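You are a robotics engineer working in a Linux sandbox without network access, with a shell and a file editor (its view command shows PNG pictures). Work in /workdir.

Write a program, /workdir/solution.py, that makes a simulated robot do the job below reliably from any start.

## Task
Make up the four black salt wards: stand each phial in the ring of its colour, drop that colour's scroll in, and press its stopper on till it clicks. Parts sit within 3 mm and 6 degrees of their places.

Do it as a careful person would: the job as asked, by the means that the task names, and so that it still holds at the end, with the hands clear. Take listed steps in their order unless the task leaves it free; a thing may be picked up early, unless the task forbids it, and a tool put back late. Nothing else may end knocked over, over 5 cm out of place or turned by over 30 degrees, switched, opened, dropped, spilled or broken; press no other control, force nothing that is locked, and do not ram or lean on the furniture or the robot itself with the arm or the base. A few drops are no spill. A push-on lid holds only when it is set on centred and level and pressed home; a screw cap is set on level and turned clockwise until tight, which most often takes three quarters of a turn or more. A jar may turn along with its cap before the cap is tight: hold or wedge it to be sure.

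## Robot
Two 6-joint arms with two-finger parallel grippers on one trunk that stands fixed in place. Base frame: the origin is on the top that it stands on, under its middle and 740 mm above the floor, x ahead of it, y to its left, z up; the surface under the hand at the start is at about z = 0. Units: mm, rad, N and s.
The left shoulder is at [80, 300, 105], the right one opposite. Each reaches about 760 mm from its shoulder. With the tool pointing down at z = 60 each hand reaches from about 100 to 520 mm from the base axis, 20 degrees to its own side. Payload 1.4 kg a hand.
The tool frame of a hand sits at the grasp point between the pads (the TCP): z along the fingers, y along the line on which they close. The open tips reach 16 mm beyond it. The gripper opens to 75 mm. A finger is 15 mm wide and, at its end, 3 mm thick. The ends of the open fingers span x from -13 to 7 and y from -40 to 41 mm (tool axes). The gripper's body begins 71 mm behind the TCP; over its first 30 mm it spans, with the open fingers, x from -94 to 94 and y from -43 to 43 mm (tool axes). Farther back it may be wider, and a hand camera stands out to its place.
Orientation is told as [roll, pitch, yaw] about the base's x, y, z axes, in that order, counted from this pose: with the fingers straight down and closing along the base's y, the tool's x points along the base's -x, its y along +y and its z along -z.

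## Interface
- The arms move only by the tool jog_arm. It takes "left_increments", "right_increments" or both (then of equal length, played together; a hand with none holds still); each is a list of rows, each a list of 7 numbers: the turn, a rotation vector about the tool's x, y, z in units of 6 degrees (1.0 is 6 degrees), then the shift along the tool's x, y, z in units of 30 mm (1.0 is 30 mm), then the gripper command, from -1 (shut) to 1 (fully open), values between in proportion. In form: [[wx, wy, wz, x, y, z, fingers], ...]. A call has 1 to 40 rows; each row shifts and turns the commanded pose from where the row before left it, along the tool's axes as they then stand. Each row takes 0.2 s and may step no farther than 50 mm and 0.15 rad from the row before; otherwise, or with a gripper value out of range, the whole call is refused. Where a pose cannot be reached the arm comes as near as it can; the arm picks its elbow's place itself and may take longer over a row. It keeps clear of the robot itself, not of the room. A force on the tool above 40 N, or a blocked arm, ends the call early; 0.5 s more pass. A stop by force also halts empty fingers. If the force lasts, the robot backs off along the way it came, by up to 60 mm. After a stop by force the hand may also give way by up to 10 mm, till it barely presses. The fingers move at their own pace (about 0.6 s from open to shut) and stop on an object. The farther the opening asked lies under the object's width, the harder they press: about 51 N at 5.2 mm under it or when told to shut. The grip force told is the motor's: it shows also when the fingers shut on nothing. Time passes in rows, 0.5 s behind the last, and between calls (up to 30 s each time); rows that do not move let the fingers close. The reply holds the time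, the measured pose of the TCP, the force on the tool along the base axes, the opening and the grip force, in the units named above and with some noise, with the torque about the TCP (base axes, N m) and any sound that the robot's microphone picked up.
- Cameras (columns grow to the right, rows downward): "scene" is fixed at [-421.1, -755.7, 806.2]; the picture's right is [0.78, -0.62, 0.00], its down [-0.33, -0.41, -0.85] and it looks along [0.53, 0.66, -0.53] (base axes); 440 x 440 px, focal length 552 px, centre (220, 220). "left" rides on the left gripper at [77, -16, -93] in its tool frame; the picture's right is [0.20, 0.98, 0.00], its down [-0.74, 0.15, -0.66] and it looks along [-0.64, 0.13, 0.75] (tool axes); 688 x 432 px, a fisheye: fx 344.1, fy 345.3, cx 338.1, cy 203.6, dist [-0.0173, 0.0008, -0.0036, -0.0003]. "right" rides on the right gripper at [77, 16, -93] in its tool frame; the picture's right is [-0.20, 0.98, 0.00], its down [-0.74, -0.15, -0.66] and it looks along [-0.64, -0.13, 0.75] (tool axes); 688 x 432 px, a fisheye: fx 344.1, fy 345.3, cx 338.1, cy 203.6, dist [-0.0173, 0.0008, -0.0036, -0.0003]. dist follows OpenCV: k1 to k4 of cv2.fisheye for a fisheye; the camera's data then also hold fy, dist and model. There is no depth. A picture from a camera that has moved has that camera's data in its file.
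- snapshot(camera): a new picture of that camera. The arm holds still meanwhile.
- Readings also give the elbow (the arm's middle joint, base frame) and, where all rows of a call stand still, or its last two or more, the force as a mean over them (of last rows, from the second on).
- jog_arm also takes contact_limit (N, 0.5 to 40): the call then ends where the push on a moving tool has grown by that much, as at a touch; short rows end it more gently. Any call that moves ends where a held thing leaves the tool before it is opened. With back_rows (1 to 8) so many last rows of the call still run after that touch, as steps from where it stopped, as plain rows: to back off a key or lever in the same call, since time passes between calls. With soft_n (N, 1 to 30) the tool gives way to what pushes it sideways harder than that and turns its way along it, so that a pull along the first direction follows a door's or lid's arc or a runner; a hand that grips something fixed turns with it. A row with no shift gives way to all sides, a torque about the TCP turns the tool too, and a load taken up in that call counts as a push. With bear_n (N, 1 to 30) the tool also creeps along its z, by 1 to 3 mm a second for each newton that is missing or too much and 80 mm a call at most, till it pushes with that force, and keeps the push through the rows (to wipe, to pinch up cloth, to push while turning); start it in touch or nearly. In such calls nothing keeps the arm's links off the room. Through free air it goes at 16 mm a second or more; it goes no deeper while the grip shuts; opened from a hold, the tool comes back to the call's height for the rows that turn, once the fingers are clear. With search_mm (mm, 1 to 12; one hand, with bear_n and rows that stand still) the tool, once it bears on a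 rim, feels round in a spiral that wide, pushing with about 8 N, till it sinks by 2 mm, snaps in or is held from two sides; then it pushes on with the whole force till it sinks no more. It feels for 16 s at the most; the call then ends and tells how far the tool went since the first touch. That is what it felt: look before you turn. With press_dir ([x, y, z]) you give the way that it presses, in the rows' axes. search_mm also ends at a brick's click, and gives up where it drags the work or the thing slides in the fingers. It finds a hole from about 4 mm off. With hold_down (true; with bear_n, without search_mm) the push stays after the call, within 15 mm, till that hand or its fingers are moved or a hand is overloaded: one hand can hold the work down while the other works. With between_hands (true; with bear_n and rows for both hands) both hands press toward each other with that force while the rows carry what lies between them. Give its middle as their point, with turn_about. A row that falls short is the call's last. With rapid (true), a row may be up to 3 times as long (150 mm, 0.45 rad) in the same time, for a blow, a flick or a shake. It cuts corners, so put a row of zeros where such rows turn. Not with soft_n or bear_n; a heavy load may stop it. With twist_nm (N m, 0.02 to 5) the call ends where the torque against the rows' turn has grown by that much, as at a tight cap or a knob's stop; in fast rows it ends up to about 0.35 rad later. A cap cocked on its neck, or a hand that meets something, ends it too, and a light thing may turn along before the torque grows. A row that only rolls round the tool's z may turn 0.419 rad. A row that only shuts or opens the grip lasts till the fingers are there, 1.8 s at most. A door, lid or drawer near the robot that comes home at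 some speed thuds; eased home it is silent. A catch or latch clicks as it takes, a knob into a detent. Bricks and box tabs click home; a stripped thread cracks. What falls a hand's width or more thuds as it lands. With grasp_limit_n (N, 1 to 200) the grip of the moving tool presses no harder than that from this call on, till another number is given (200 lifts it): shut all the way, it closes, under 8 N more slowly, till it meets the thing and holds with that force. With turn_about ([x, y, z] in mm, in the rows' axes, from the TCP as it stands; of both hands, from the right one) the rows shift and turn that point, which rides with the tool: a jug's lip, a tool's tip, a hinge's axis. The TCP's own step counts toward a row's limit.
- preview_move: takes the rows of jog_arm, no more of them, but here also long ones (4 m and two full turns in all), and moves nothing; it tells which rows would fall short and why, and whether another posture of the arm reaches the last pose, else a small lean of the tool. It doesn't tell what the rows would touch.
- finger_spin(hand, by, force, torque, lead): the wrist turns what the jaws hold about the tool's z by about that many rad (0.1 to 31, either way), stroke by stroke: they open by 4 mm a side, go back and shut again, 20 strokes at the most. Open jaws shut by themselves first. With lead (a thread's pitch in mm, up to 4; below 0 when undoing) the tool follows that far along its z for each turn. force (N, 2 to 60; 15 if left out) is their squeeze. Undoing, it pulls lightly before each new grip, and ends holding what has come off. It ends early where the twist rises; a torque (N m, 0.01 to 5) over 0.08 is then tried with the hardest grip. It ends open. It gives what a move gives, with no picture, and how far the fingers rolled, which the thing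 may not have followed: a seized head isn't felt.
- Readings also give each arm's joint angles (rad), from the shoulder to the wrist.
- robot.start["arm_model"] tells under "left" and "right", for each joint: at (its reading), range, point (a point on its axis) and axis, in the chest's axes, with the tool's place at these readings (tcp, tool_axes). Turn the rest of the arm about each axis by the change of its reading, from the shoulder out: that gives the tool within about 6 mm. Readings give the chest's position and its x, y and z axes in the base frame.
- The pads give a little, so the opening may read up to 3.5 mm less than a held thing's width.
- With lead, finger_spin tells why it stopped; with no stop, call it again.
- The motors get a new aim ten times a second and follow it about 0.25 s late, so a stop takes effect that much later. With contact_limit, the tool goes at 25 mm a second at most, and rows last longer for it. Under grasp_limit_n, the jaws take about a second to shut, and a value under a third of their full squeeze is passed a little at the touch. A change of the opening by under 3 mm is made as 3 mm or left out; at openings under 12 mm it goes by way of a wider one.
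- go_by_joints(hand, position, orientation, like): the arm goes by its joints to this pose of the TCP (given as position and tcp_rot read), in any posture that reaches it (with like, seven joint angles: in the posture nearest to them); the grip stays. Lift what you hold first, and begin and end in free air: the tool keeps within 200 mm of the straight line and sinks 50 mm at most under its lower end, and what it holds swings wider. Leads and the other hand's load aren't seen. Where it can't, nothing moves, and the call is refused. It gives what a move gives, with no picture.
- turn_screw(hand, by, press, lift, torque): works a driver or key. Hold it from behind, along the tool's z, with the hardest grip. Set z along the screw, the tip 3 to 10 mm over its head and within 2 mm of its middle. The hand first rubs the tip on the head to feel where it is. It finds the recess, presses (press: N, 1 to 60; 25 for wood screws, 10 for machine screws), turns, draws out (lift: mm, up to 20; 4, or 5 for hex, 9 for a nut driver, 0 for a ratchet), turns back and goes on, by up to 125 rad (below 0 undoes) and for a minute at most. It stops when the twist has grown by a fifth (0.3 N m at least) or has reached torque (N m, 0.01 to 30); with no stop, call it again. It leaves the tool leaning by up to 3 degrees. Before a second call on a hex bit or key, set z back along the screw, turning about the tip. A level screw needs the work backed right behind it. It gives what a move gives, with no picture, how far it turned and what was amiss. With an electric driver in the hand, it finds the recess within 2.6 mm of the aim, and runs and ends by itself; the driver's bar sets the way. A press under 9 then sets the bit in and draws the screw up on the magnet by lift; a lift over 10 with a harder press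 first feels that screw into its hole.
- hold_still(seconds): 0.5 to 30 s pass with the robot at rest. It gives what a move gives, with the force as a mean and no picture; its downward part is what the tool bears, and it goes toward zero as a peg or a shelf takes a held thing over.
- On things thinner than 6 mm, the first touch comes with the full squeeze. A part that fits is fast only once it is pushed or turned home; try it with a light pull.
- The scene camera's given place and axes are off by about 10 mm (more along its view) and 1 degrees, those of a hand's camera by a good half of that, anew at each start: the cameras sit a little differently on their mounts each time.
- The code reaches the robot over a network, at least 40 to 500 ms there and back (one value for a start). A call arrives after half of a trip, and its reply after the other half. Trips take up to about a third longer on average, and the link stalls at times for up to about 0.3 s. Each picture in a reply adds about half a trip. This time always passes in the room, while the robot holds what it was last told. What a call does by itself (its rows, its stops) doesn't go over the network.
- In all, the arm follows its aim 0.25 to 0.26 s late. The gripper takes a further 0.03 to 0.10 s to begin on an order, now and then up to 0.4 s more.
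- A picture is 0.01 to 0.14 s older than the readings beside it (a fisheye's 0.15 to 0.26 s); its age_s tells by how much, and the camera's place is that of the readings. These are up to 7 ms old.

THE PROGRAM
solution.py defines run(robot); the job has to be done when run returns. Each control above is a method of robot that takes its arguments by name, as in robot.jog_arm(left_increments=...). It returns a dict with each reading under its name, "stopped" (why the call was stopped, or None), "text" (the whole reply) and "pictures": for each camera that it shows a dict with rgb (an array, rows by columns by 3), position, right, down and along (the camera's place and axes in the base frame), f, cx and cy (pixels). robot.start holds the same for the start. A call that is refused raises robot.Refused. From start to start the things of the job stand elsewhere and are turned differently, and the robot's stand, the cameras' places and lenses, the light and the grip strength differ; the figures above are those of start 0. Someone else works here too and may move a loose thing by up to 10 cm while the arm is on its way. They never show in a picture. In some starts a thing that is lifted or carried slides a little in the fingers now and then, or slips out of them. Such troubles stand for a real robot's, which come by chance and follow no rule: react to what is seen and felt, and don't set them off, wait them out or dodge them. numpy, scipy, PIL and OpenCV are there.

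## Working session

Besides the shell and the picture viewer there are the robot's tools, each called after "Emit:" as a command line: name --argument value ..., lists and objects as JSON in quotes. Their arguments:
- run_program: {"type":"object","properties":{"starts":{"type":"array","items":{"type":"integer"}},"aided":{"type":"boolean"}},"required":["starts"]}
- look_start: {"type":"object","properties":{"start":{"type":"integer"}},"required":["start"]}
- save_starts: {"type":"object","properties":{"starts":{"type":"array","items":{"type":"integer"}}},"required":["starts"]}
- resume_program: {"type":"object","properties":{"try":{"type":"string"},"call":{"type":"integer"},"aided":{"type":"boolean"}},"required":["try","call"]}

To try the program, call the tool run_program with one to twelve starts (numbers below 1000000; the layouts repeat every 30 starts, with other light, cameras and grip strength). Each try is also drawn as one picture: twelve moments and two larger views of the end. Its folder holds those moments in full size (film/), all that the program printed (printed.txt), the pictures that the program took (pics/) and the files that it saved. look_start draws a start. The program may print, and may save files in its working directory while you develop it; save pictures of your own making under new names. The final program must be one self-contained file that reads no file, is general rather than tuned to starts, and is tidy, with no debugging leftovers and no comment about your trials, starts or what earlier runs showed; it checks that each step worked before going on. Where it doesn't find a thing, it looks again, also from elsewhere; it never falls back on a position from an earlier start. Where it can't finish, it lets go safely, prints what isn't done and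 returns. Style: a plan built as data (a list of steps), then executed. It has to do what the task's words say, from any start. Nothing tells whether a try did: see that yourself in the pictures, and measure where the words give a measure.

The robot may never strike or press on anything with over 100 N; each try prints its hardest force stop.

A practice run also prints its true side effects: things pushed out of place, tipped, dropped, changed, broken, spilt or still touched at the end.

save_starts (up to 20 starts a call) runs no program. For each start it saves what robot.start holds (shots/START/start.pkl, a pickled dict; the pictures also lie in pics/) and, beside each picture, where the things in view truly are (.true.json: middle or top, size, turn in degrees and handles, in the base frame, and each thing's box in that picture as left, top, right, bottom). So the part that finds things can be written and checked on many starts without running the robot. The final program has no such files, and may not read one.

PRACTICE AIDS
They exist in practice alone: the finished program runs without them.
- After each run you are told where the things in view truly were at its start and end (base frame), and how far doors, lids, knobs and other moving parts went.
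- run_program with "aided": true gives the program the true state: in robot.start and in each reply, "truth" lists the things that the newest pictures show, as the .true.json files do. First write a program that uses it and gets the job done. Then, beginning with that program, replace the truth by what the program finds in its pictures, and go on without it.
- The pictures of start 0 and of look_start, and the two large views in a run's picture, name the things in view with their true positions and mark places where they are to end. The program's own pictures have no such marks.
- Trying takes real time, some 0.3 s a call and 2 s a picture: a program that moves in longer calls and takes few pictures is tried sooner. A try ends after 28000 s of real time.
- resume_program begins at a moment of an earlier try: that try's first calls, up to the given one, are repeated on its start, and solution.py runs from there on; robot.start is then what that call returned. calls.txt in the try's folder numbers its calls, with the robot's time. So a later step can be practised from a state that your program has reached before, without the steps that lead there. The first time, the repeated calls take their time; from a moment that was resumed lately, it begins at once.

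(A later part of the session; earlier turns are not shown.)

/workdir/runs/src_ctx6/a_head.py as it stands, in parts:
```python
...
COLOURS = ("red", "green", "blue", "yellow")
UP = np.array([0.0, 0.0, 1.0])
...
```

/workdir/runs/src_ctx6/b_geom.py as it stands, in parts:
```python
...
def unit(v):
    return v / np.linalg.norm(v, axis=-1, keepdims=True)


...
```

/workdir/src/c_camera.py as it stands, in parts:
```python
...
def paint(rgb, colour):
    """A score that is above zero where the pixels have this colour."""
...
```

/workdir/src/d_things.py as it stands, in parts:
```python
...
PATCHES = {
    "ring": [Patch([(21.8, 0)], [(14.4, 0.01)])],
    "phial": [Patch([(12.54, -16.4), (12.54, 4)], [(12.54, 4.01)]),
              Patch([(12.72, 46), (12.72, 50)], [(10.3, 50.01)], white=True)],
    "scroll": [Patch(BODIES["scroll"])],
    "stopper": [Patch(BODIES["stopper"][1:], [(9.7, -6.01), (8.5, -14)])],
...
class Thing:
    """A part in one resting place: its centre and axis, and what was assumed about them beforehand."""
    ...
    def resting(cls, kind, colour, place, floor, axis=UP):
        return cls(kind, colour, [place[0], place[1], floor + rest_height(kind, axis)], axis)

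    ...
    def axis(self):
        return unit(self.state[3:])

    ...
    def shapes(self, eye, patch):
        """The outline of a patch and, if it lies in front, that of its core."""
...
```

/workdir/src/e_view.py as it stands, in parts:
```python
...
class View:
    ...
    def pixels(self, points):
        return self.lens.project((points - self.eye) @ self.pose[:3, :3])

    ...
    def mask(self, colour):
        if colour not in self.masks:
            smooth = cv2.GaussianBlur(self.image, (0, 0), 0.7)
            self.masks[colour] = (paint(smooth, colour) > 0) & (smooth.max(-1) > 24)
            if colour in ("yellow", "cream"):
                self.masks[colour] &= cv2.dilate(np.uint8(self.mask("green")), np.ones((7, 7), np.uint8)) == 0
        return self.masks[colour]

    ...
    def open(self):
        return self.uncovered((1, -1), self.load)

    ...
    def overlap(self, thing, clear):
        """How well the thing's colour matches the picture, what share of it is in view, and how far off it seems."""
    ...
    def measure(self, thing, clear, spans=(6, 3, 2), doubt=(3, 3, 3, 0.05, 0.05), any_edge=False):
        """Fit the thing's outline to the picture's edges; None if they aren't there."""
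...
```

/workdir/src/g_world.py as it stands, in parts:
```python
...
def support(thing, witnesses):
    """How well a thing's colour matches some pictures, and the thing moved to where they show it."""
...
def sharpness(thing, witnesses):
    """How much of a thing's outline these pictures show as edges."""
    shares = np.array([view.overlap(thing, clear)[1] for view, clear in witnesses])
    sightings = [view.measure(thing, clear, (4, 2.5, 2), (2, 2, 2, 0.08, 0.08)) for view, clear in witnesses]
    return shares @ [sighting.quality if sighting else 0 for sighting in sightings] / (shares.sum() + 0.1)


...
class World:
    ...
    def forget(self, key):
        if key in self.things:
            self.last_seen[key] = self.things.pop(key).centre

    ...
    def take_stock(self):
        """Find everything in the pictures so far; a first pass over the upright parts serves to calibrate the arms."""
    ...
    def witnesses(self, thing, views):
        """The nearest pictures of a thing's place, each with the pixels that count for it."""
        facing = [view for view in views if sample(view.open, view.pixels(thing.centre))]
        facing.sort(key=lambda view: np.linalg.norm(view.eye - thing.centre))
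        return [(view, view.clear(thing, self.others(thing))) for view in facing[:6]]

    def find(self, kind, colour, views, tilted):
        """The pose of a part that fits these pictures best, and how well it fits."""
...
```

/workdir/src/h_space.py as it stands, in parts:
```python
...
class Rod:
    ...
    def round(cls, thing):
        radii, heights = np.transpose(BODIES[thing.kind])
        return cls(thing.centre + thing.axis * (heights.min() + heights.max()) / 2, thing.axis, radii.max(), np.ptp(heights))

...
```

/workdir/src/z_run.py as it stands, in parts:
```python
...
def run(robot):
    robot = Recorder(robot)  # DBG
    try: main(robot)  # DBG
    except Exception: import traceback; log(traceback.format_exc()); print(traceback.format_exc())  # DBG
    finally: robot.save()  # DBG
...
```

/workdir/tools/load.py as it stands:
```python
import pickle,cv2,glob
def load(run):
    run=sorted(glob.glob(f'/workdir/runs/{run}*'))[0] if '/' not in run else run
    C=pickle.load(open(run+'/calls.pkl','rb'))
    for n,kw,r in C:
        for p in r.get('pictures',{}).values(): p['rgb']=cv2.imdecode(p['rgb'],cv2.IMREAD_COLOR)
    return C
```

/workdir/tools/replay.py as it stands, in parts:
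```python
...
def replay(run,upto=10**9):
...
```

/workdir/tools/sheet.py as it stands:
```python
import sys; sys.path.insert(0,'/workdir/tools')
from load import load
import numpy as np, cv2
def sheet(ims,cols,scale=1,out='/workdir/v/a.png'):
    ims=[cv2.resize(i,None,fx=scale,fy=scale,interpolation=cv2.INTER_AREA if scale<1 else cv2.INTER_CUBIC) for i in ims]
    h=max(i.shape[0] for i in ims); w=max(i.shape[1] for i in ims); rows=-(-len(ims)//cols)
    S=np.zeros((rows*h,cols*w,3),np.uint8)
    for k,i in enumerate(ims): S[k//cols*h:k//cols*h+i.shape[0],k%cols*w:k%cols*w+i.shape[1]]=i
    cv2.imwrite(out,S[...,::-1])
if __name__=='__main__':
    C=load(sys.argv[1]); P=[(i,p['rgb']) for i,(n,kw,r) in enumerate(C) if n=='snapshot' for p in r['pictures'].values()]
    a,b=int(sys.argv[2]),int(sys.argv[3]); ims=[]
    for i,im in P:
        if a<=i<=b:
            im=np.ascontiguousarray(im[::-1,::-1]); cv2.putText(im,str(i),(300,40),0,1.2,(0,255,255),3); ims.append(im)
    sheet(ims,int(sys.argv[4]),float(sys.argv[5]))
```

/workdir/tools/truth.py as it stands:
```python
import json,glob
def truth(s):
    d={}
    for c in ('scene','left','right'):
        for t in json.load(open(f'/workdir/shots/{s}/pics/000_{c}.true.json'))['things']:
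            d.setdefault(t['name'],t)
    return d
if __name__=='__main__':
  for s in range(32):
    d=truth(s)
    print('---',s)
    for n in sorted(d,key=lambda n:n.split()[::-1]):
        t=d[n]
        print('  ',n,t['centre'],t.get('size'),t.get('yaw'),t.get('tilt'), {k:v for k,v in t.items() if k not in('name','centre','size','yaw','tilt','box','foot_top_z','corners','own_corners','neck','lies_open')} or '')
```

```bash
cd /workdir && cat src/k_job.py src/z_run.py; cat tools/t37.py; cat tools/t12.py; cat tools/st.sh
```

```text
# ---------------------------------------------------------------- the job

# Tool poses round each arm's waist: azimuth, radius, height, lean and spin.
SURVEY = {
    "right": [(0, 320, 160, 10, 0), (-35, 320, 160, 10, 0), (-65, 170, 150, 0, -10), (-25, 150, 150, 0, 0),
              (15, 150, 150, 0, 0), (50, 150, 150, 0, 10), (75, 170, 150, 0, -45), (55, 320, 160, 10, 0),
              (25, 330, 160, 10, 40), (25, 340, 130, 0, -20), (-5, 340, 160, 10, 0), (0, 300, 170, 30, 0),
              (-30, 220, 170, 10, 0)],
    "left": [(0, 338, 170, 12, 0), (-5, 300, 170, 10, 35), (-8, 200, 160, 0, 45), (-15, 190, 160, 0, -10),
             (-50, 190, 160, 0, 0), (-70, 190, 160, 0, 40), (-55, 300, 170, 10, 0), (-30, 320, 170, 10, -40),
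             (-25, 300, 180, 30, 0), (-10, 260, 170, 10, 40)],
}
PARKED = {"left": (0, 150, 230, 25, 0), "right": (-45, 150, 230, 25, 0)}
ASIDE = [(0, 0), (0, 0), (1.2, 0), (-1.2, 0), (0, 1), (0, -1), (2.4, 0), (-2.4, 0)]
PRESSES = (10, 18, 25, 31, 37)


class Job:
    def __init__(self, robot):
        self.arms = [Arm(robot, hand) for hand in HANDS]
        self.world = World(self.arms)
        self.planner = Planner(self.world)
        self.clicked = set()

    # Moving and looking

    def park(self, arm):
        q = arm.polar(*PARKED[arm.hand])
        if abs(arm.q - q).max() > 5 * DEG:
            arm.follow(self.planner.route(arm, q))

    def travel(self, arm, pose):
        self.park(self.arms[1 - self.arms.index(arm)])
        arm.slack = np.zeros(6)
        arm.follow(self.planner.route(arm, arm.joints_for(pose[None])[0]))

    def look(self, arm, strict=False):
        """Take a picture and take in what it shows."""
        view = arm.snapshot()
        if arm.load:
            load = view.find_load()
            if strict and not load:
                raise Setback(f"the {arm.load} does not show in the hand")
            arm.load = view.load = load or arm.load
        self.world.observe(view)
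        arm.slack = view.slack
        return view

    def survey(self):
        for arm in reversed(self.arms):
            views = []
            with contextlib.suppress(Setback):
                for pose in SURVEY[arm.hand]:
                    arm.follow(arm.joint_line([arm.q, arm.polar(*pose)]))
                    views.append(arm.snapshot())
                arm.follow(arm.joint_line([arm.q, arm.polar(*PARKED[arm.hand])]))
            arm.find_fingers(views or [arm.snapshot()])
            log("fingers", (arm.mount - arm.told_mount)[:3, 3].round(1))  # DBG
            self.world.views += views
        self.world.take_stock()

    def tour(self, place):
        """Take pictures of a place from several sides, then of the whole table; after each, yields all so far."""
        views = []
        stops = [] if place is None else self.planner.vantages(place)[:4]
        stops += [(arm, shifted(arm.true_tool(arm.polar(*pose), 0), arm.overhang * UP))
                  for arm in reversed(self.arms) for pose in SURVEY[arm.hand]]
        for arm, pose in stops:
            if self.planner.roomy(arm, pose):
                self.travel(arm, pose)
                views.append(self.look(arm))
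                yield views

    def locate(self, kind, colour):
        """A part's pose; if that isn't known, the part is looked for."""
        world, key, views = self.world, (kind, colour), []
        for views in () if key in world.things else self.tour(world.last_seen.get(key)):
            log("  locate", key, world.last_seen.get(key))  # DBG
            world.search(views[-6:], world.loose(colour), 0.5 if len(views) > 2 else 0.7)
            if key not in world.things and world.votes(world.home(*key), views) > 1:
                world.things[key] = world.home(*key)
            if key in world.things:
                break
        if key not in world.things:
            # It may have been taken for another part of its colour.
            for other in world.loose(colour):
                world.forget(other)
            world.search(views, world.loose(colour), 0.45)
        if key not in world.things:
            raise Lost(f"the {colour} {kind} is nowhere to be seen")
        return world.things[key]

    def locate_holder(self):
        """Find the holder anew by its rings, and with it all that stands in it."""
        world = self.world
        riders = world.riders
        log("  locate holder")  # DBG
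        for views in self.tour(np.mean([thing.centre for thing in riders], 0) if riders else None):
            world.boxes.pop("holder", None)
            for thing in riders:
                world.forget(thing.key)
            world.search(views[-6:], {("ring", colour) for colour in COLOURS}, 0.55)
            world.carry_along(riders)
            if world.fit_holder(views[-6:]):
                return
        raise Lost("the holder is nowhere to be seen")

    def inspect(self):
        """Look at the holder from several sides; find it anew if it has moved, and forget what has left it."""
        world, views = self.world, []
        if "holder" in world.boxes:
            *_, views = [], *itertools.islice(self.tour(world.boxes["holder"].pose[:3, 3]), 3)
        if len([view for view in world.views_of(world.riders) if view in views]) < 2:
            self.locate_holder()
            views = world.views[-2:]
        for thing in world.riders:
            if thing.kind != "ring" and world.votes(thing, views) < 0:
                log("  inspect forgets", thing)  # DBG
                world.forget(thing.key)

    # Handling a part

    def goal(self, kind, colour):
        """Where a part is to be let go."""
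        if self.world.home(kind, colour) is None:
            raise Setback(f"the {colour} {FITS[kind].taker} has left its place")
        taker = self.world.things[FITS[kind].taker, colour]
        mouth = taker.centre + taker.axis * BODIES[taker.kind][-1][1]
        return Thing(kind, colour, mouth + UP * (rest_height(kind, UP) - FITS[kind].entry))

    def pick(self, hop):
        arm, grip, world, key = hop.arm, GRIPS[hop.thing.kind], self.world, hop.thing.key
        self.planner.tried.append((arm, key, hop.grasp))
        arm.opening = open_width(hop.thing.kind)
        self.travel(arm, backed(hop.grasp, grip.rise))
        self.look(arm)
        world.reconsider(world.things[key])
        if key not in world.things:
            raise Setback(f"the {hop.thing} is not where it was")
        thing = world.things[key]
        if thing.kind == "scroll":
            thing = Thing(*key, thing.centre, thing.axis * np.sign(thing.axis @ hop.thing.axis))
        grasp = grasp_poses(thing, align(hop.thing.axis, thing.axis) @ hop.grasp[:3, :3])
        log("   grasp shift", (grasp - hop.grasp)[:3, 3].round(1), "at", grasp[:3, 3].round(1), thing.state.round(2))  # DBG
        if np.linalg.norm(thing.centre - hop.thing.centre) > 8 or thing.axis @ hop.thing.axis < np.cos(12 * DEG):
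            raise Setback(f"the {thing} has shifted")
        for share in (0.6, 0.3, 0.12):
            arm.move(backed(grasp, share * grip.rise))
        arm.move(grasp, touching=True)
        log("   at grasp", (arm.miss(grasp) @ grasp[:3, :3]).round(1))  # DBG
        world.forget(key)
        arm.grip(0, grip.force)
        log("   gripped", arm.width, arm.reply[f"{arm.hand}_grip_force"], (arm.miss(grasp) @ grasp[:3, :3]).round(1))  # DBG
        if not -5 < arm.width - diameter(thing.kind) < 2:
            raise Setback(f"the fingers missed the {thing}")
        load = thing.carried(np.linalg.inv(arm.tool))
        arm.load = Thing(*key, load.centre * [1, 0, 1], unit(load.axis * [1, 0, 1]))
        while (rest := thing.centre[2] + 0.8 * grip.rise - arm.load.carried(arm.tool).centre[2]) > 10:
            arm.move(shifted(arm.tool, rest * UP))
            self.look(arm, strict=True)

    def release(self, arm):
        """Let the load go and back away from it."""
        left, arm.load = arm.load.carried(arm.tool), None
        self.world.last_seen[left.key] = left.centre
        arm.grip(open_width(left.kind))
        arm.move(backed(arm.tool, GRIPS[left.kind].rise))

    def set_down(self, arm, target):
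        """Leave the load on a free spot."""
        pose = self.planner.placing(arm, target)
        self.travel(arm, shifted(pose, 0.8 * GRIPS[target.kind].rise * UP))
        self.look(arm)
        pose = holding_poses(arm.load, target, pose[:3, :3])
        for gap in (14, 6):
            arm.move(shifted(pose, gap * UP))
        arm.move(shifted(pose, -UP), 3, touching=True)
        log("   set down", arm.miss(pose).round(1), arm.force)  # DBG
        self.release(arm)
        self.world.search([self.look(arm)], self.world.loose(target.colour), 0.7)

    def fetch(self, kind, colour):
        """Take a part in a hand that can bring it to its goal."""
        for _ in range(5):
            target = self.goal(kind, colour)
            arm = next((arm for arm in self.arms if arm.load), None)
            if arm is None:
                thing = self.locate(kind, colour)
                ends = (1, -1) if kind == "scroll" and not thing.upright else (1,)
                hop = min((self.planner.first_hop(Thing(kind, colour, thing.centre, end * thing.axis), target)
                           for end in ends), key=lambda hop: hop.cost)
                if not np.isfinite(hop.cost):
                    self.world.forget(thing.key)
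                    raise Setback(f"no grasp brings the {thing} to its place")
                self.pick(hop)
                if hop.final:
                    return hop.arm
                self.set_down(hop.arm, hop.target)
            elif np.isfinite(self.planner.placings(arm, target)[0]):
                return arm
            else:
                self.set_down(arm, self.planner.refuge(arm))
        raise Setback(f"the {colour} {kind} won't come to lie well")

    def aim(self, arm, pose, aside=(0, 0)):
        """The tool pose like this one that brings the load to its goal, moved outward and sideways by so much."""
        pose = holding_poses(arm.load, self.goal(*arm.load.key), pose[:3, :3])
        log("   aim", arm.miss(pose).round(1), "lean", round(np.arccos(-pose[2, 2]) / DEG), self.goal(*arm.load.key).centre.round(1))  # DBG
        return shifted(pose, turn(arm.chain.azimuth(pose[:3, 3]) * UP) @ [*aside, 0])

    def trust(self, arm, taker):
        """Take a picture; above zero if it speaks for this part of the holder being where it was."""
        world, view = self.world, self.look(arm, strict=True)
        return world.votes(world.things[taker], [view]) + 0.5 * (view in world.views_of(world.riders))

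    def approach(self, arm):
        """Bring the load over its opening, making sure that this is still there; returns the tool's pose for its goal."""
        (kind, colour), fit = arm.load.key, FITS[arm.load.kind]
        for inspected in (False, True):
            pose = self.planner.placing(arm, self.goal(kind, colour))
            hover = shifted(pose, (fit.entry + 16) * UP)
            afar = backed(hover, 50)
            self.travel(arm, afar if self.planner.roomy(arm, afar, 5) else hover)
            trust = self.trust(arm, (fit.taker, colour))
            if trust >= 0 or inspected:
                arm.move(shifted(self.aim(arm, pose), (fit.entry + 12) * UP))
                trust += 2 * self.trust(arm, (fit.taker, colour))
            log("   trust", trust)  # DBG
            if trust > 0 or inspected:
                return pose
            self.inspect()

    def insert(self, arm):
        """Lower the load into its opening, aiming a little aside if it catches; returns the tool's pose for its goal."""
        pose, fit, arm.sounds = self.approach(arm), FITS[arm.load.kind], ""
        for aside in ASIDE:
            pose = self.aim(arm, pose, aside)
            arm.settle(shifted(pose, (fit.entry + 4) * UP), fit.tolerance)
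            arm.move(shifted(arm.tool, -(arm.miss(pose)[2] - fit.entry + 8) * UP), 4, touching=True)
            log("   entering", aside, (arm.miss(pose) @ turn(arm.chain.azimuth(pose[:3, 3]) * UP) - fit.entry * UP).round(1), round(arm.force, 1))  # DBG
            if arm.miss(pose)[2] < fit.entry - 4.3:
                return pose
            arm.move(shifted(pose, (fit.entry + 16) * UP))
            self.look(arm, strict=True)
        raise Setback(f"the {arm.load} won't go into the {fit.taker}")

    def confirm(self, arm, kind, colour):
        """Make sure that a picture, from here or from farther back, shows the part in its place."""
        world = self.world
        home = world.things[kind, colour] = world.home(kind, colour)
        farther = (views[-1] for views in itertools.islice(self.tour(home.centre), 3))
        if not any(world.votes(home, [view]) > 0 for view in itertools.chain([self.look(arm)], farther)):
            world.forget(home.key)
            raise Setback(f"the {home} is not in its place")
        log("   in place", (home.state - home.expected).round(2))  # DBG

    # The steps

    def stand(self, arm, pose):
        arm.move(shifted(arm.tool, -(arm.miss(pose)[2] - 0.5) * UP), 5, touching=True)
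        log("   down", arm.miss(pose).round(1), round(arm.force, 1))  # DBG
        if arm.miss(pose)[2] > 8:
            raise Setback(f"the {arm.load} jams in its ring")
        self.release(arm)

    def drop(self, arm, pose):
        arm.move(shifted(arm.tool, -arm.miss(pose)[2] * UP), 5, touching=True)
        log("   down", arm.miss(pose).round(1), round(arm.force, 1))  # DBG
        self.release(arm)

    def press(self, arm, pose):
        q = arm.line(arm.tool, shifted(arm.tool, -arm.miss(pose)[2] * UP))[-1]
        with contextlib.suppress(Setback):
            for force in itertools.takewhile(lambda _: "snap" not in arm.sounds, PRESSES):
                arm.bear(q, force)
                log("   bear", force, arm.miss(pose).round(1), arm.reply[f"{arm.hand}_contact_force"], arm.width, arm.sounds)  # DBG
                if arm.miss(pose)[2] > 2:
                    break
        with contextlib.suppress(Setback):
            arm.bear(q, 0)
        log("   eased", arm.miss(pose).round(1), round(arm.force, 1))  # DBG
        if "snap" not in arm.sounds:
            raise Setback(f"the {arm.load} did not click")
        self.clicked.add(arm.load.colour)
        self.release(arm)

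    def done(self, step):
        return self.world.at_home(step.kind, step.colour) and (step.action != "press" or step.colour in self.clicked)

    def carry_out(self, step):
        key = step.kind, step.colour
        self.let_go(keep=key)
        if self.world.home(*key) is None or "holder" not in self.world.boxes:
            self.locate_holder()
        if not any(arm.load for arm in self.arms):
            self.locate(*key)
        if not self.done(step):
            arm = self.fetch(*key)
            getattr(self, step.action)(arm, self.insert(arm))
            self.confirm(arm, *key)

    def recover(self):
        """After a setback: give up a part that is no longer held, and get the hands into free air."""
        for arm in self.arms:
            if arm.load and not arm.width > diameter(arm.load.kind) - 5:
                self.world.last_seen[arm.load.key], arm.load = arm.tool[:3, 3], None
            if arm.load is None and arm.opening == 0:
                arm.grip(open_width("stopper"))
            raised = shifted(arm.tool, 35 * UP)
            for pose in () if arm.tool[2, 3] > 140 else [raised] if arm.load else [backed(arm.tool, 40), raised]:
                with contextlib.suppress(Setback):
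                    arm.move(pose, touching=True)
                    break

    def let_go(self, keep=None):
        """Set down whatever else is in a hand."""
        for arm in self.arms:
            if arm.load and arm.load.key != keep:
                self.set_down(arm, self.planner.refuge(arm))
# ---------------------------------------------------------------- the plan

@dataclass(frozen=True)
class Step:
    action: str
    kind: str
    colour: str


PLAN = [Step(action, kind, colour) for action, kind in (("stand", "phial"), ("drop", "scroll"), ("press", "stopper"))
        for colour in COLOURS]
ROUNDS, ATTEMPTS = 3, 4


def attempt(robot, task, *arguments):
    """Run a task; returns the trouble that stopped it, if any."""
    try:
        task(*arguments)
    except (Setback, robot.Refused) as trouble:
        print(f"setback: {trouble}")
        log("  SETBACK", trouble)  # DBG
        return trouble
    return None


def due(job, step):
    """Whether the step is the next one for its ward."""
    return step is next((other for other in PLAN if other.colour == step.colour and not job.done(other)), None)


def persist(robot, job, step):
    """Try a step until it is done; after every second setback, set the part down and check the holder."""
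    for number in range(1, ATTEMPTS + 1):
        log(step.action, step.colour, len(robot.calls))  # DBG
        trouble = attempt(robot, job.carry_out, step)
        if trouble:
            attempt(robot, job.recover)
        if trouble and number % 2 == 0:
            attempt(robot, job.let_go)
            attempt(robot, job.inspect)
        if isinstance(trouble, Lost) or not due(job, step):
            break


def run(robot):
    robot = Recorder(robot)  # DBG
    try: main(robot)  # DBG
    except Exception: import traceback; log(traceback.format_exc()); print(traceback.format_exc())  # DBG
    finally: robot.save()  # DBG
def main(robot):  # DBG
    job = Job(robot)
    attempt(robot, job.survey)
    for _ in range(ROUNDS):
        for step in PLAN:
            if due(job, step):
                persist(robot, job, step)
        attempt(robot, job.let_go)
        attempt(robot, job.inspect)
        if all(job.done(step) for step in PLAN):
            break
    for arm in job.arms:
        attempt(robot, job.park, arm)
    for step in PLAN:
        if not job.done(step):
            print(f"not done: {step.action} the {step.colour} {step.kind}")
    log("LEFT", [(step.kind, step.colour) for step in PLAN if not job.done(step)])  # DBG
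from t12 import *
W,T,C=replay('007_start95'); W.take_stock(); print(W.things.get(('stopper','green')),W.leaflet.distance(np.array([511,-124,14.])))
W.forget(('stopper','green'))
for s,v,p in W.seeds('stopper','green',W.views): print(W.views.index(v),s.centre.round(),round(support(s,W.witnesses(s,W.views))[0],2))
t=Thing.resting('stopper','green',[511,-125],0,unit(np.array([.75,-.1,-.66]))); w=W.witnesses(t,W.views); m,t=support(t,w); print(m,t.state,sharpness(t,w),[(W.views.index(v),np.round(v.overlap(t,c)[:2],2)) for v,c in w])
print(W.find('stopper','green',W.views,True)[0])
ims=[]
for v,c in w:
    x=tuple(map(float,v.pixels(t.centre))); a=cv2.getRectSubPix(v.image,(70,70),x); m=cv2.getRectSubPix(np.uint8(v.mask('green'))*255,(70,70),x)
    ims.append(cv2.resize(np.vstack([a[::-1,::-1],m[::-1,::-1,None].repeat(3,2)]),None,fx=3,fy=3))
sheet(ims,6)
from replay import *
import pickle
def compare(W,T):
    P=[];Q=[];N=[]
    for (k,c),th in W.things.items():
        t=T.get(str(th))
        if t: P.append(th.centre-th.axis*{'stopper':2.5,'scroll':0}.get(k,0)); Q.append(t['centre']); N.append(th)
    R=[th.centre for (k,c),th in W.things.items() if k=='ring']
    if len(R)==4: P.append(np.mean(R,0)-16*UP); Q.append(T['soapstone holder']['centre']); N.append('holder')
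    P=np.array(P);Q=np.array(Q)
    f=lambda x:((P-[350,0,0])@turn(UP*x[2]/400).T+[350+x[0],x[1],0]-Q)
    x=least_squares(lambda x:f(x).ravel(),np.zeros(3),loss='cauchy').x
    return x,dict(zip(map(str,N),f(x)))
if __name__=='__main__':
  for run in sys.argv[1:] or RUNS:
    W,T,C=replay(run,10**9 if run[:3]=='007' else 50); t=t0=t1=time.time(); W.take_stock(); S=W.sightings; keys=set(itertools.product(BODIES,COLOURS))
    x,E=compare(W,T)
    print(run,'%.1fs'%(time.time()-t1),len(S),'misfit',np.percentile([s.misfit for s in S],[50,90,100]),'gauge',x)
    if len(W.boxes)<3 or not W.leaflet: print('   BOXES',list(W.boxes),bool(W.leaflet))
    for k in sorted(keys):
        th=W.things.get(k); t=T.get(f'{k[1]} {k[0]}',{})
        if th is None: print('  MISSING',k,t); continue
        e=E.get(str(th),np.zeros(3)); tilt=np.degrees(np.arccos(th.axis[2]))
        if th.score<.7 or abs(e).max()>(2.5 if k[0]!="phial" else 6) or abs(tilt-t.get('tilt',0))>6: print('  ',th,round(th.score,2),e.round(1),'n',sum(s.thing is th for s in S),'tilt %.0f'%tilt,t.get('tilt'))
#!/bin/bash
# st.sh RUNPREFIX : short status of runs
for d in /workdir/runs/$1_start*; do echo "== $(basename $d): $(grep -c '^stand\|^drop\|^press' $d/log.txt) attempts; entering $(grep entering $d/log.txt | awk -F'[][]' '{split($2,a," "); printf "%.0f ", a[3]}'); hops $(grep -c ' hop ' $d/log.txt); slid $(grep -c 'slid?' $d/log.txt)"; grep -n "SETBACK\|Traceback\|in place False" $d/log.txt | cut -c1-150 | head -${2:-8}; grep LEFT $d/log.txt | cut -c1-200; done
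```

```bash
cd /workdir/tools && rm -f ../v/a.png; time python3 t37.py 2>&1 | tail -20
```

```text
None 20.763056559918873
7 [ 514. -133.   14.] 0.16
7 [ 497. -141.   32.] 0.13
8 [ 519. -128.   14.] 0.16
8 [ 499. -130.   32.] 0.13
9 [ 516. -133.   14.] 0.16
9 [ 500. -147.   32.] 0.13
10 [ 515. -134.   14.] 0.16
10 [ 491. -148.   32.] 0.13
11 [ 514. -135.   14.] 0.16
11 [ 488. -152.   32.] 0.13
18 [ 513. -113.   14.] 0.17
18 [496. -87.  32.] 0.08
19 [ 511. -112.   14.] 0.19
19 [486. -84.  32.] 0.08
0.14738814682607201 [ 520.25 -126.23   13.89    0.75   -0.1    -0.66] 0.6358318324476029 [(8, array([0.15, 1.  ])), (7, array([0.22, 0.88])), (9, array([0.23, 1.  ])), (10, array([0.16, 1.  ])), (6, array([0.03, 1.  ])), (3, array([0.11, 1.  ]))]
0
real	0m57.921s
user	0m54.124s
sys	0m2.241s
```

View /workdir/v/a.png

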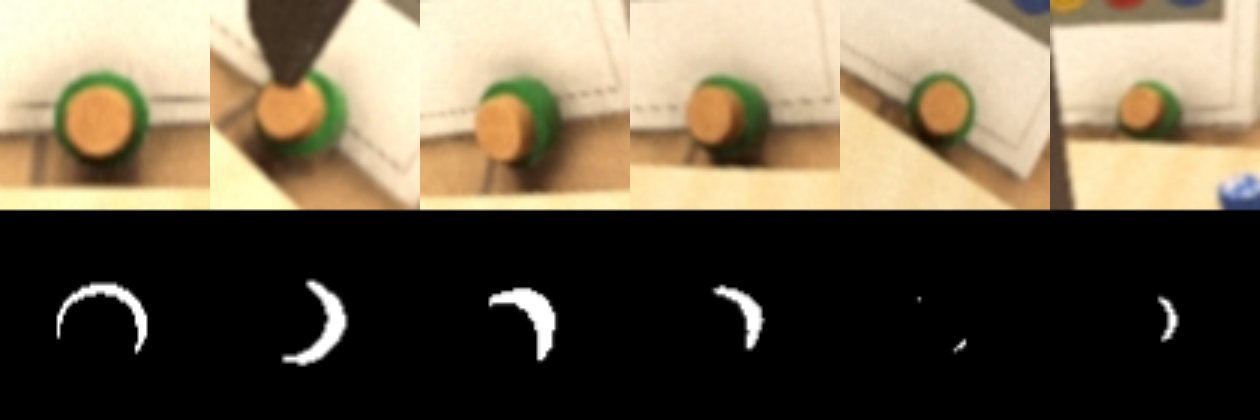

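```bash
cd /workdir/tools && cat off.py replay.py S.py; ls ../runs | head -80
```

```text
# offline(run) -> Job after the recorded survey, with the current source (cached)
from S import *
import glob,pickle,os,time
class Fake:
    Refused=KeyError
    def __init__(s,C): s.C=C; s.i=0; s.start=C[0][2]
    def __getattr__(s,name):
        if name.startswith('__') or name=='C': raise AttributeError
        def f(**kw):
            s.i+=1; assert s.C[s.i][0]==name; return s.C[s.i][2]
        return f
def offline(run,fresh=False):
    f=f'/workdir/v/job_{run}.pkl'
    if fresh or not os.path.exists(f):
        J=Job(Fake(load(glob.glob(f'/workdir/runs/{run}')[0]))); J.survey()
        for a in J.arms: a.robot=None
        for v in J.world.views: v.masks={}
        pickle.dump(J,open(f,'wb'))
    return pickle.load(open(f,'rb'))
from S import *
import time
def alltruth(C,s):
    T={}
    for n,kw,r in C[:50]:
        for t in r.get('truth',[]): T.setdefault(t['name'],t)
    for k,t in truth(s%30).items(): T.setdefault(k,t)
    return T
def replay(run,upto=10**9):
    C=load(run); st=C[0][2]; arms=[ArmModel(h,st) for h in HANDS]; W=World(arms)
    for n,kw,r in C[1:upto]:
        if n=='snapshot':
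            a=arms[HANDS.index(kw['camera'])]; W.views.append(View(r['pictures'][a.hand],a))
        else:
            for a in arms: a.note(r)
    for a in arms: a.find_fingers([v for v in W.views if v.arm is a])
    for v in W.views: v.pose=v.arm.true_tool(v.q,v.ways)@v.arm.mount
    return W,alltruth(C,int(run.split('start')[1])),C
def show(a): return (a.errors/np.where((np.arange(5)[:, None] > 2) & (np.arange(6) < 3), 1, DEG))
# from S import *  -> everything in src/
import glob as _g,sys as _s,sys
_s.path.insert(0,'/workdir/tools')
VERBOSE=[0]
def log(*a):
    if VERBOSE[0]: print(*a)
for _f in sorted(_g.glob('/workdir/src/[a-y]_*.py')): exec(compile(open(_f).read(),_f,'exec'))
from load import load
from sheet import sheet
from truth import truth
np.set_printoptions(precision=2,suppress=True,linewidth=200)
RUNS=['007_start%d'%s for s in (94,95,101,102,103,107,108,116)]
002_start1
004_start0
005_start0
006_start0
007_start101
007_start102
007_start103
007_start107
007_start108
007_start116
007_start94
007_start95
008_start0
009_start2
009_start20
009_start3
010_start2
010_start3
011_start2
011_start20
011_start3
012_start2
012_start20
012_start3
013_start20
014_start13
014_start20
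014_start3
014_start4
015_start1
015_start12
015_start17
015_start18
015_start5
015_start8
sol009.py
sol011.py
sol012.py
sol014.py
sol015.py
src_ctx3
src_ctx5
src_ctx6
```

```bash
cd /workdir/tools && cat > wcache.py <<'E'
# world(run) -> (W,T) after take_stock, cached in v/w_RUN.pkl
from replay import *
import pickle,os
def world(run,fresh=False):
    f=f'/workdir/v/w_{run}.pkl'
    if fresh or not os.path.exists(f):
        W,T,C=replay(run,10**9 if run[:3]=='007' else 50); W.take_stock()
        for v in W.views: v.masks={}
        pickle.dump((W,T),open(f,'wb'))
    return pickle.load(open(f,'rb'))
if __name__=='__main__':
    import wcache
    for r in sys.argv[1:]: wcache.world(r,True); print(r)
E
export OMP_NUM_THREADS=1
(python3 wcache.py 007_start95 015_start5 007_start103 007_start108 015_start12 &
python3 wcache.py 007_start116 015_start1 015_start18 015_start17 007_start107 & wait)
```

```text
007_start116
015_start1
015_start18
015_start17
007_start107
007_start95
015_start5
007_start103
007_start108
015_start12
```

```bash
cd /workdir/tools && cat > t38.py <<'E'
from wcache import *
for run in sys.argv[1:]:
    W,T=world(run)
    for c in COLOURS:
        t=T.get(c+' stopper')
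        if not t: continue
        old=W.things.get(('stopper',c))
        if t.get('tilt',0)<20 and old is not None and old.score>.8: continue
        W.forget(('stopper',c)); s,th=W.find('stopper',c,W.views,True)
        print(run,c,'truth',t['centre'],t.get('tilt'),t.get('yaw'),'| old',old and round(old.score,2),'| new',round(s,2),th and (th.centre-2.5*th.axis).round(1),th and round(np.degrees(np.arccos(th.axis[2]))),th and round(np.degrees(np.arctan2(th.axis[1],th.axis[0]))))
        if old: W.things[old.key]=old
E
export OMP_NUM_THREADS=1
(python3 t38.py 007_start95 015_start5 007_start103 007_start108 015_start12 > ../v/o1 &
python3 t38.py 007_start116 015_start1 015_start18 015_start17 007_start107 >../v/o2 & wait); cat ../v/o1 ../v/o2
```

```text
007_start95 green truth [509.0, -124.0, 16.0] 131 -101.0 | old None | new 0 None None None
015_start5 green truth [509.0, -124.0, 16.0] 131 -101.0 | old 0.6 | new 0.59 [ 514.6 -126.3   15.5] 131 0
007_start103 green truth [513.0, -387.0, 12.0] 180 -53.0 | old 0.7 | new 0.68 [ 513.3 -386.9   11.5] 180 0
007_start108 green truth [557.0, -350.0, 12.0] 180 -107.0 | old 0.81 | new 0.81 [ 557.7 -353.5   11.5] 180 0
007_start108 yellow truth [399.0, -113.0, 13.0] 90 -12.0 | old 0.88 | new 0.89 [ 401.7 -114.9   13.2] 90 80
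015_start12 red truth [460.0, -556.0, 13.0] 63 -3.0 | old 0.6 | new 0.8 [ 463.7 -558.7   13.4] 63 -100
015_start12 blue truth [196.0, -558.0, 12.0] 0 -84.0 | old 0.78 | new 0.78 [ 198.  -560.2   11.5] 0 0
015_start12 yellow truth [308.0, -364.0, 12.0] 0 -56.0 | old 0.7 | new 0.71 [ 442.3 -470.9   31.2] 90 60
007_start116 red truth [420.0, -41.0, 12.0] 180 -79.0 | old 0.88 | new 0.87 [422.3 -41.2  11.5] 180 0
015_start1 green truth [510.0, -147.0, 12.0] 180 -119.0 | old 0.74 | new 0.73 [ 512.  -148.    11.5] 180 0
015_start18 green truth [557.0, -350.0, 12.0] 180 -107.0 | old 0.72 | new 0.72 [ 558.7 -355.    11.5] 180 0
015_start18 yellow truth [399.0, -113.0, 13.0] 90 -12.0 | old 0.88 | new 0.88 [ 401.6 -114.7   13.2] 90 80
015_start17 green truth [333.0, -287.0, 13.0] 63 28.0 | old 0.87 | new 0.87 [ 334.5 -287.8   13.4] 63 80
015_start17 blue truth [121.0, -450.0, 12.0] 0 116.0 | old 0.78 | new 0.78 [ 118.8 -457.7   11.5] 0 0
015_start17 yellow truth [405.0, -290.0, 13.0] 90 175.0 | old 0.87 | new 0.85 [ 406.2 -291.    13.2] 90 80
007_start107 green truth [333.0, -287.0, 13.0] 63 28.0 | old 0.92 | new 0.92 [ 335.1 -288.2   13.4] 63 80
007_start107 yellow truth [405.0, -290.0, 13.0] 90 175.0 | old 0.85 | new 0.87 [ 406.9 -289.8   13.2] 90 100
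```

```bash
cd /workdir/tools && cat > t39.py <<'E'
from wcache import *
W,T=world('015_start12')
for k,t in W.things.items():
    if k[1]=='yellow': print(t,round(t.score,2),t.state.round(1),T.get(str(t)))
ims=[]
for name in ('yellow stopper','yellow scroll'):
  c=np.array(T[name]['centre'])+[2,-2,0]
  t=Thing('stopper','yellow',c)
  for v,cl in W.witnesses(t,W.views):
    x=tuple(map(float,v.pixels(t.centre))); a=cv2.getRectSubPix(v.image,(70,70),x); m=cv2.getRectSubPix(np.uint8(v.mask('yellow'))*255,(70,70),x)
    ims.append(cv2.resize(np.vstack([a[::-1,::-1],m[::-1,::-1,None].repeat(3,2)]),None,fx=3,fy=3))
sheet(ims,6)
E
rm -f ../v/a.png; python3 t39.py
```

```text
yellow phial 0.71 [244.4 163.   53.6   0.   -0.    1. ] {'name': 'yellow phial', 'centre': [243.0, 162.0, 54.0], 'size': [25.0, 25.0, 100.0], 'yaw': -86.0, 'tilt': 0, 'foot_top_z': [4.0, 104.0]}
yellow stopper 0.7 [ 444.1 -469.    31.6    0.4    0.9    0. ] {'name': 'yellow stopper', 'centre': [308.0, -364.0, 12.0], 'size': [27.0, 27.0, 23.0], 'yaw': -56.0, 'tilt': 0, 'foot_top_z': [0.0, 23.0]}
yellow ring 0.57 [ 387.4 -187.1   31.9    0.     0.     1. ] None
yellow scroll 0.51 [ 316.3 -371.6    6.8   -0.2    1.     0. ] {'name': 'yellow scroll', 'centre': [439.0, -466.0, 36.0], 'size': [16.0, 16.0, 36.0], 'yaw': -80.0, 'tilt': 0, 'foot_top_z': [18.0, 54.0]}
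```

View /workdir/v/a.png

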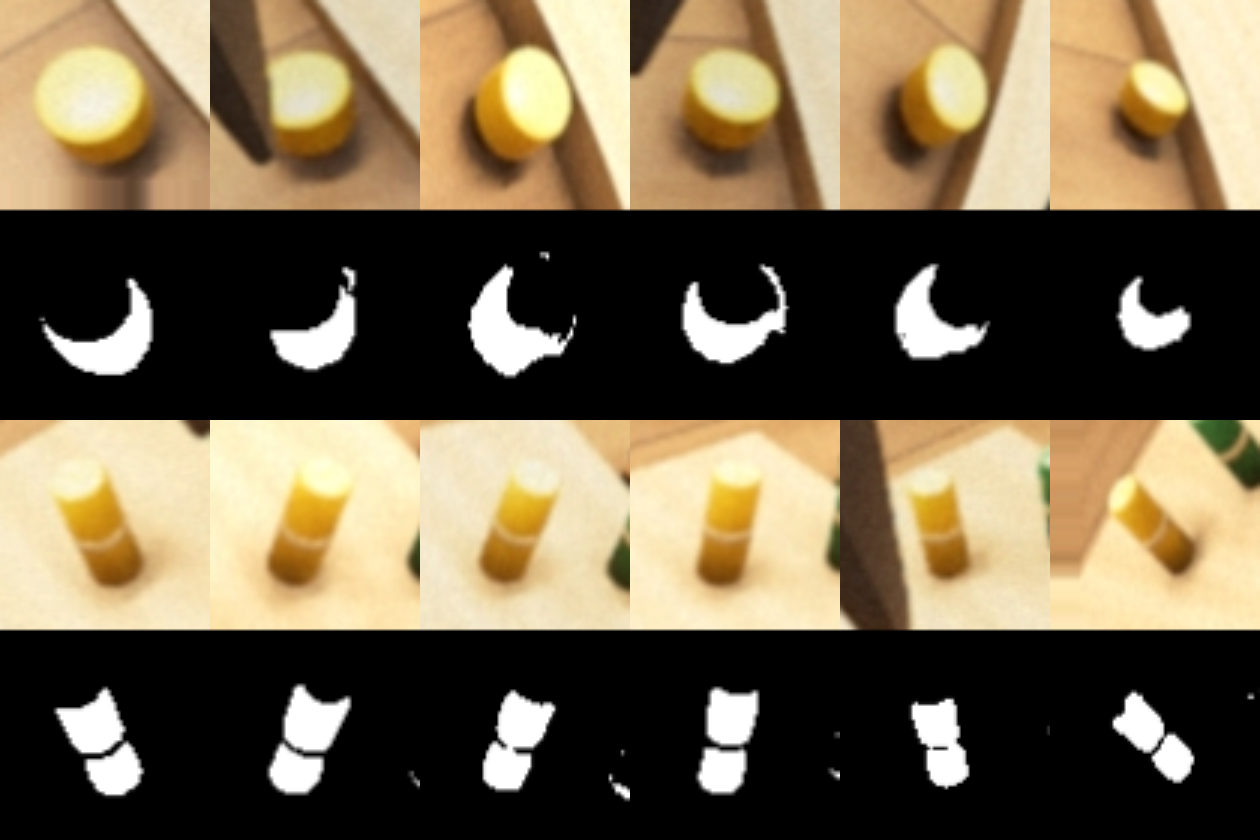

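```bash
cd /workdir/tools && cat > t39.py <<'E'
from wcache import *
W,T=world('015_start12')
f1=W.things.pop(('stopper','yellow')); f2=W.things.pop(('scroll','yellow'))
H=[f1,f2,Thing.resting('stopper','yellow',[310,-366],0),Thing.resting('scroll','yellow',[442,-469],18)]
ims=[]
for t in H:
    w=W.witnesses(t,W.views); m,t=support(t,w)
    print(t,t.state.round(1),round(m,2),round(sharpness(t,w),2),[tuple(np.round(v.overlap(t,c)[:2],2).tolist()) for v,c in w])
    print('    anyedge',[round(s.quality,2) if s else 0 for s in (v.measure(t,c,(4,2.5,2),(2,2,2,.08,.08),True) for v,c in w)],'colour',[round(s.quality,2) if s else 0 for s in (v.measure(t,c,(4,2.5,2),(2,2,2,.08,.08)) for v,c in w)])
    for v,cl in w:
        x=v.pixels(t.centre); a=cv2.resize(cv2.getRectSubPix(v.image,(70,70),tuple(map(float,x))),None,fx=3,fy=3)
        for s in t.shapes(v.eye,PATCHES[t.kind][0]): cv2.polylines(a,[np.int32((v.pixels(s)-x+35)*3)],True,(0,0,255),1)
        ims.append(a[::-1,::-1])
    v=w[0][0]; x=np.int32(v.pixels(t.centre+UP*[0,0,9 if t.kind=='stopper' else 18])); print('   top',v.image[x[1],x[0]-12:x[0]+13:4].tolist())
sheet(ims,6)
E
rm -f ../v/a.png; python3 t39.py
```

```text
yellow stopper [ 443.6 -468.4   31.6    0.4    0.9    0. ] 0.72 0.69 [(0.78, 1.0), (0.69, 1.0), (0.69, 1.0), (0.67, 1.0), (0.83, 1.0), (0.75, 0.47)]
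    anyedge [np.float64(0.77), np.float64(0.76), np.float64(0.84), np.float64(0.84), np.float64(0.87), np.float64(0.91)] colour [np.float64(0.68), np.float64(0.66), np.float64(0.67), np.float64(0.65), np.float64(0.81), np.float64(0.8)]
   top [[244, 226, 176], [238, 202, 136], [207, 145, 21], [214, 155, 23], [221, 165, 23], [232, 181, 33], [234, 193, 74]]
yellow scroll [ 311.6 -365.9    6.8   -0.2    1.     0. ] 0.61 0.24 [(0.54, 1.0), (0.68, 0.82), (0.45, 0.94), (0.7, 1.0), (0.65, 0.68), (0.7, 1.0)]
    anyedge [np.float64(0.49), 0, np.float64(0.55), 0, np.float64(0.69), np.float64(0.62)] colour [0, 0, 0, np.float64(0.48), np.float64(0.45), np.float64(0.52)]
   top [[243, 236, 174], [245, 239, 191], [246, 240, 193], [245, 236, 192], [244, 236, 183], [246, 239, 179], [246, 238, 176]]
yellow stopper [ 305.3 -363.3   14.     0.     0.     1. ] 0.64 0.6 [(0.65, 1.0), (0.57, 0.88), (0.6, 0.58), (0.59, 1.0), (0.75, 0.7), (0.77, 1.0)]
    anyedge [0, np.float64(0.94), np.float64(0.93), np.float64(0.96), np.float64(0.87), np.float64(0.93)] colour [np.float64(0.61), np.float64(0.57), np.float64(0.6), np.float64(0.63), np.float64(0.63), np.float64(0.65)]
   top [[244, 231, 146], [248, 241, 199], [243, 239, 219], [247, 244, 228], [246, 244, 221], [244, 238, 202], [243, 239, 182]]
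yellow scroll [ 438.9 -464.5   36.     0.     0.     1. ] 0.71 0.67 [(0.68, 1.0), (0.75, 1.0), (0.7, 1.0), (0.74, 1.0), (0.72, 1.0), (0.74, 0.42)]
    anyedge [np.float64(0.62), np.float64(0.63), np.float64(0.61), np.float64(0.66), np.float64(0.63), np.float64(0.93)] colour [np.float64(0.59), np.float64(0.59), np.float64(0.58), np.float64(0.76), np.float64(0.77), np.float64(0.93)]
   top [[236, 199, 117], [219, 173, 42], [251, 237, 171], [254, 245, 204], [251, 243, 205], [248, 238, 181], [246, 232, 194]]
```

View /workdir/v/a.png

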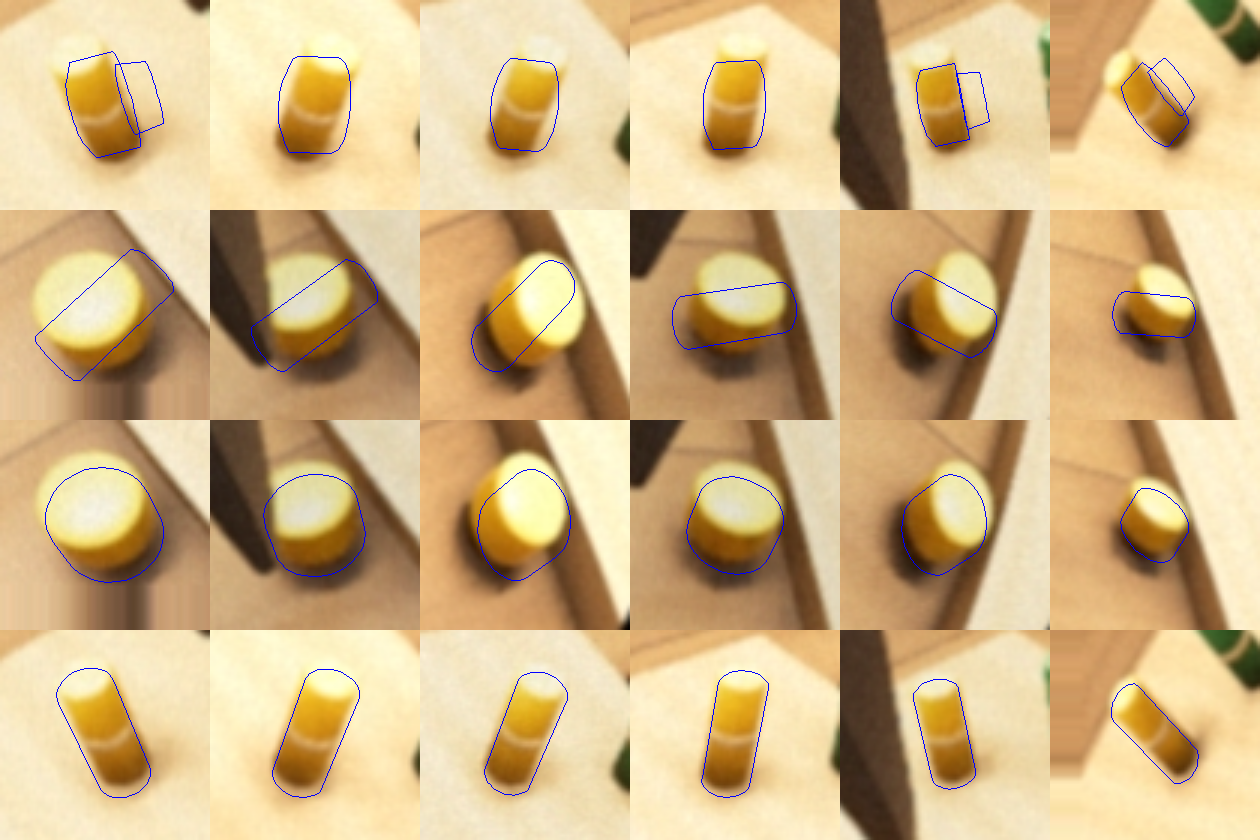

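```bash
cd /workdir/tools && cat > t40.py <<'E'
from wcache import *
W,T=world('007_start95')
t=Thing.resting('stopper','green',[514,-126],0,unit(np.array([.75,0,-.66]))); w=W.witnesses(t,W.views)
ims=[]
print([np.round(v.overlap(t,c)[:2],2).tolist() for v,c in w])
for v,cl in w:
    x=v.pixels(t.centre); a0=cv2.getRectSubPix(v.image,(40,40),tuple(map(float,x))); a=cv2.resize(a0,None,fx=5,fy=5,interpolation=cv2.INTER_NEAREST)
    for s in t.shapes(v.eye,PATCHES[t.kind][0]): cv2.polylines(a,[np.int32((v.pixels(s)-x+20)*5)],True,(0,0,255),1)
    p=paint(cv2.GaussianBlur(a0,(0,0),.7),'green'); p=cv2.resize(np.uint8(np.clip(128+p*300,0,255)),None,fx=5,fy=5,interpolation=cv2.INTER_NEAREST)
    ims.append(np.vstack([a[::-1,::-1],p[::-1,::-1,None].repeat(3,2)]))
v=w[0][0]; x=np.int32(v.pixels(t.centre)); print(v.image[x[1]-20:x[1]+20,x[0]].tolist()); print(np.median(v.image.max(-1)))
sheet(ims,6)
E
rm -f ../v/a.png; python3 t40.py
```

```text
[[0.4, 1.0], [0.5, 0.85], [0.49, 1.0], [0.3, 1.0], [0.03, 1.0], [0.19, 0.95]]
[[58, 35, 14], [53, 34, 17], [55, 35, 21], [50, 34, 17], [46, 35, 18], [31, 24, 8], [32, 24, 5], [44, 29, 6], [82, 51, 19], [152, 104, 56], [212, 149, 88], [237, 169, 97], [241, 168, 95], [237, 161, 87], [234, 159, 84], [232, 156, 84], [232, 158, 84], [235, 161, 86], [234, 161, 86], [235, 159, 87], [234, 159, 86], [235, 159, 86], [232, 157, 84], [232, 159, 87], [230, 156, 83], [232, 156, 83], [232, 156, 83], [232, 157, 84], [239, 166, 91], [240, 175, 99], [223, 183, 102], [177, 170, 87], [122, 149, 66], [84, 138, 54], [78, 138, 59], [108, 155, 84], [156, 177, 116], [203, 199, 151], [230, 213, 173], [237, 217, 180]]
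219.0
```

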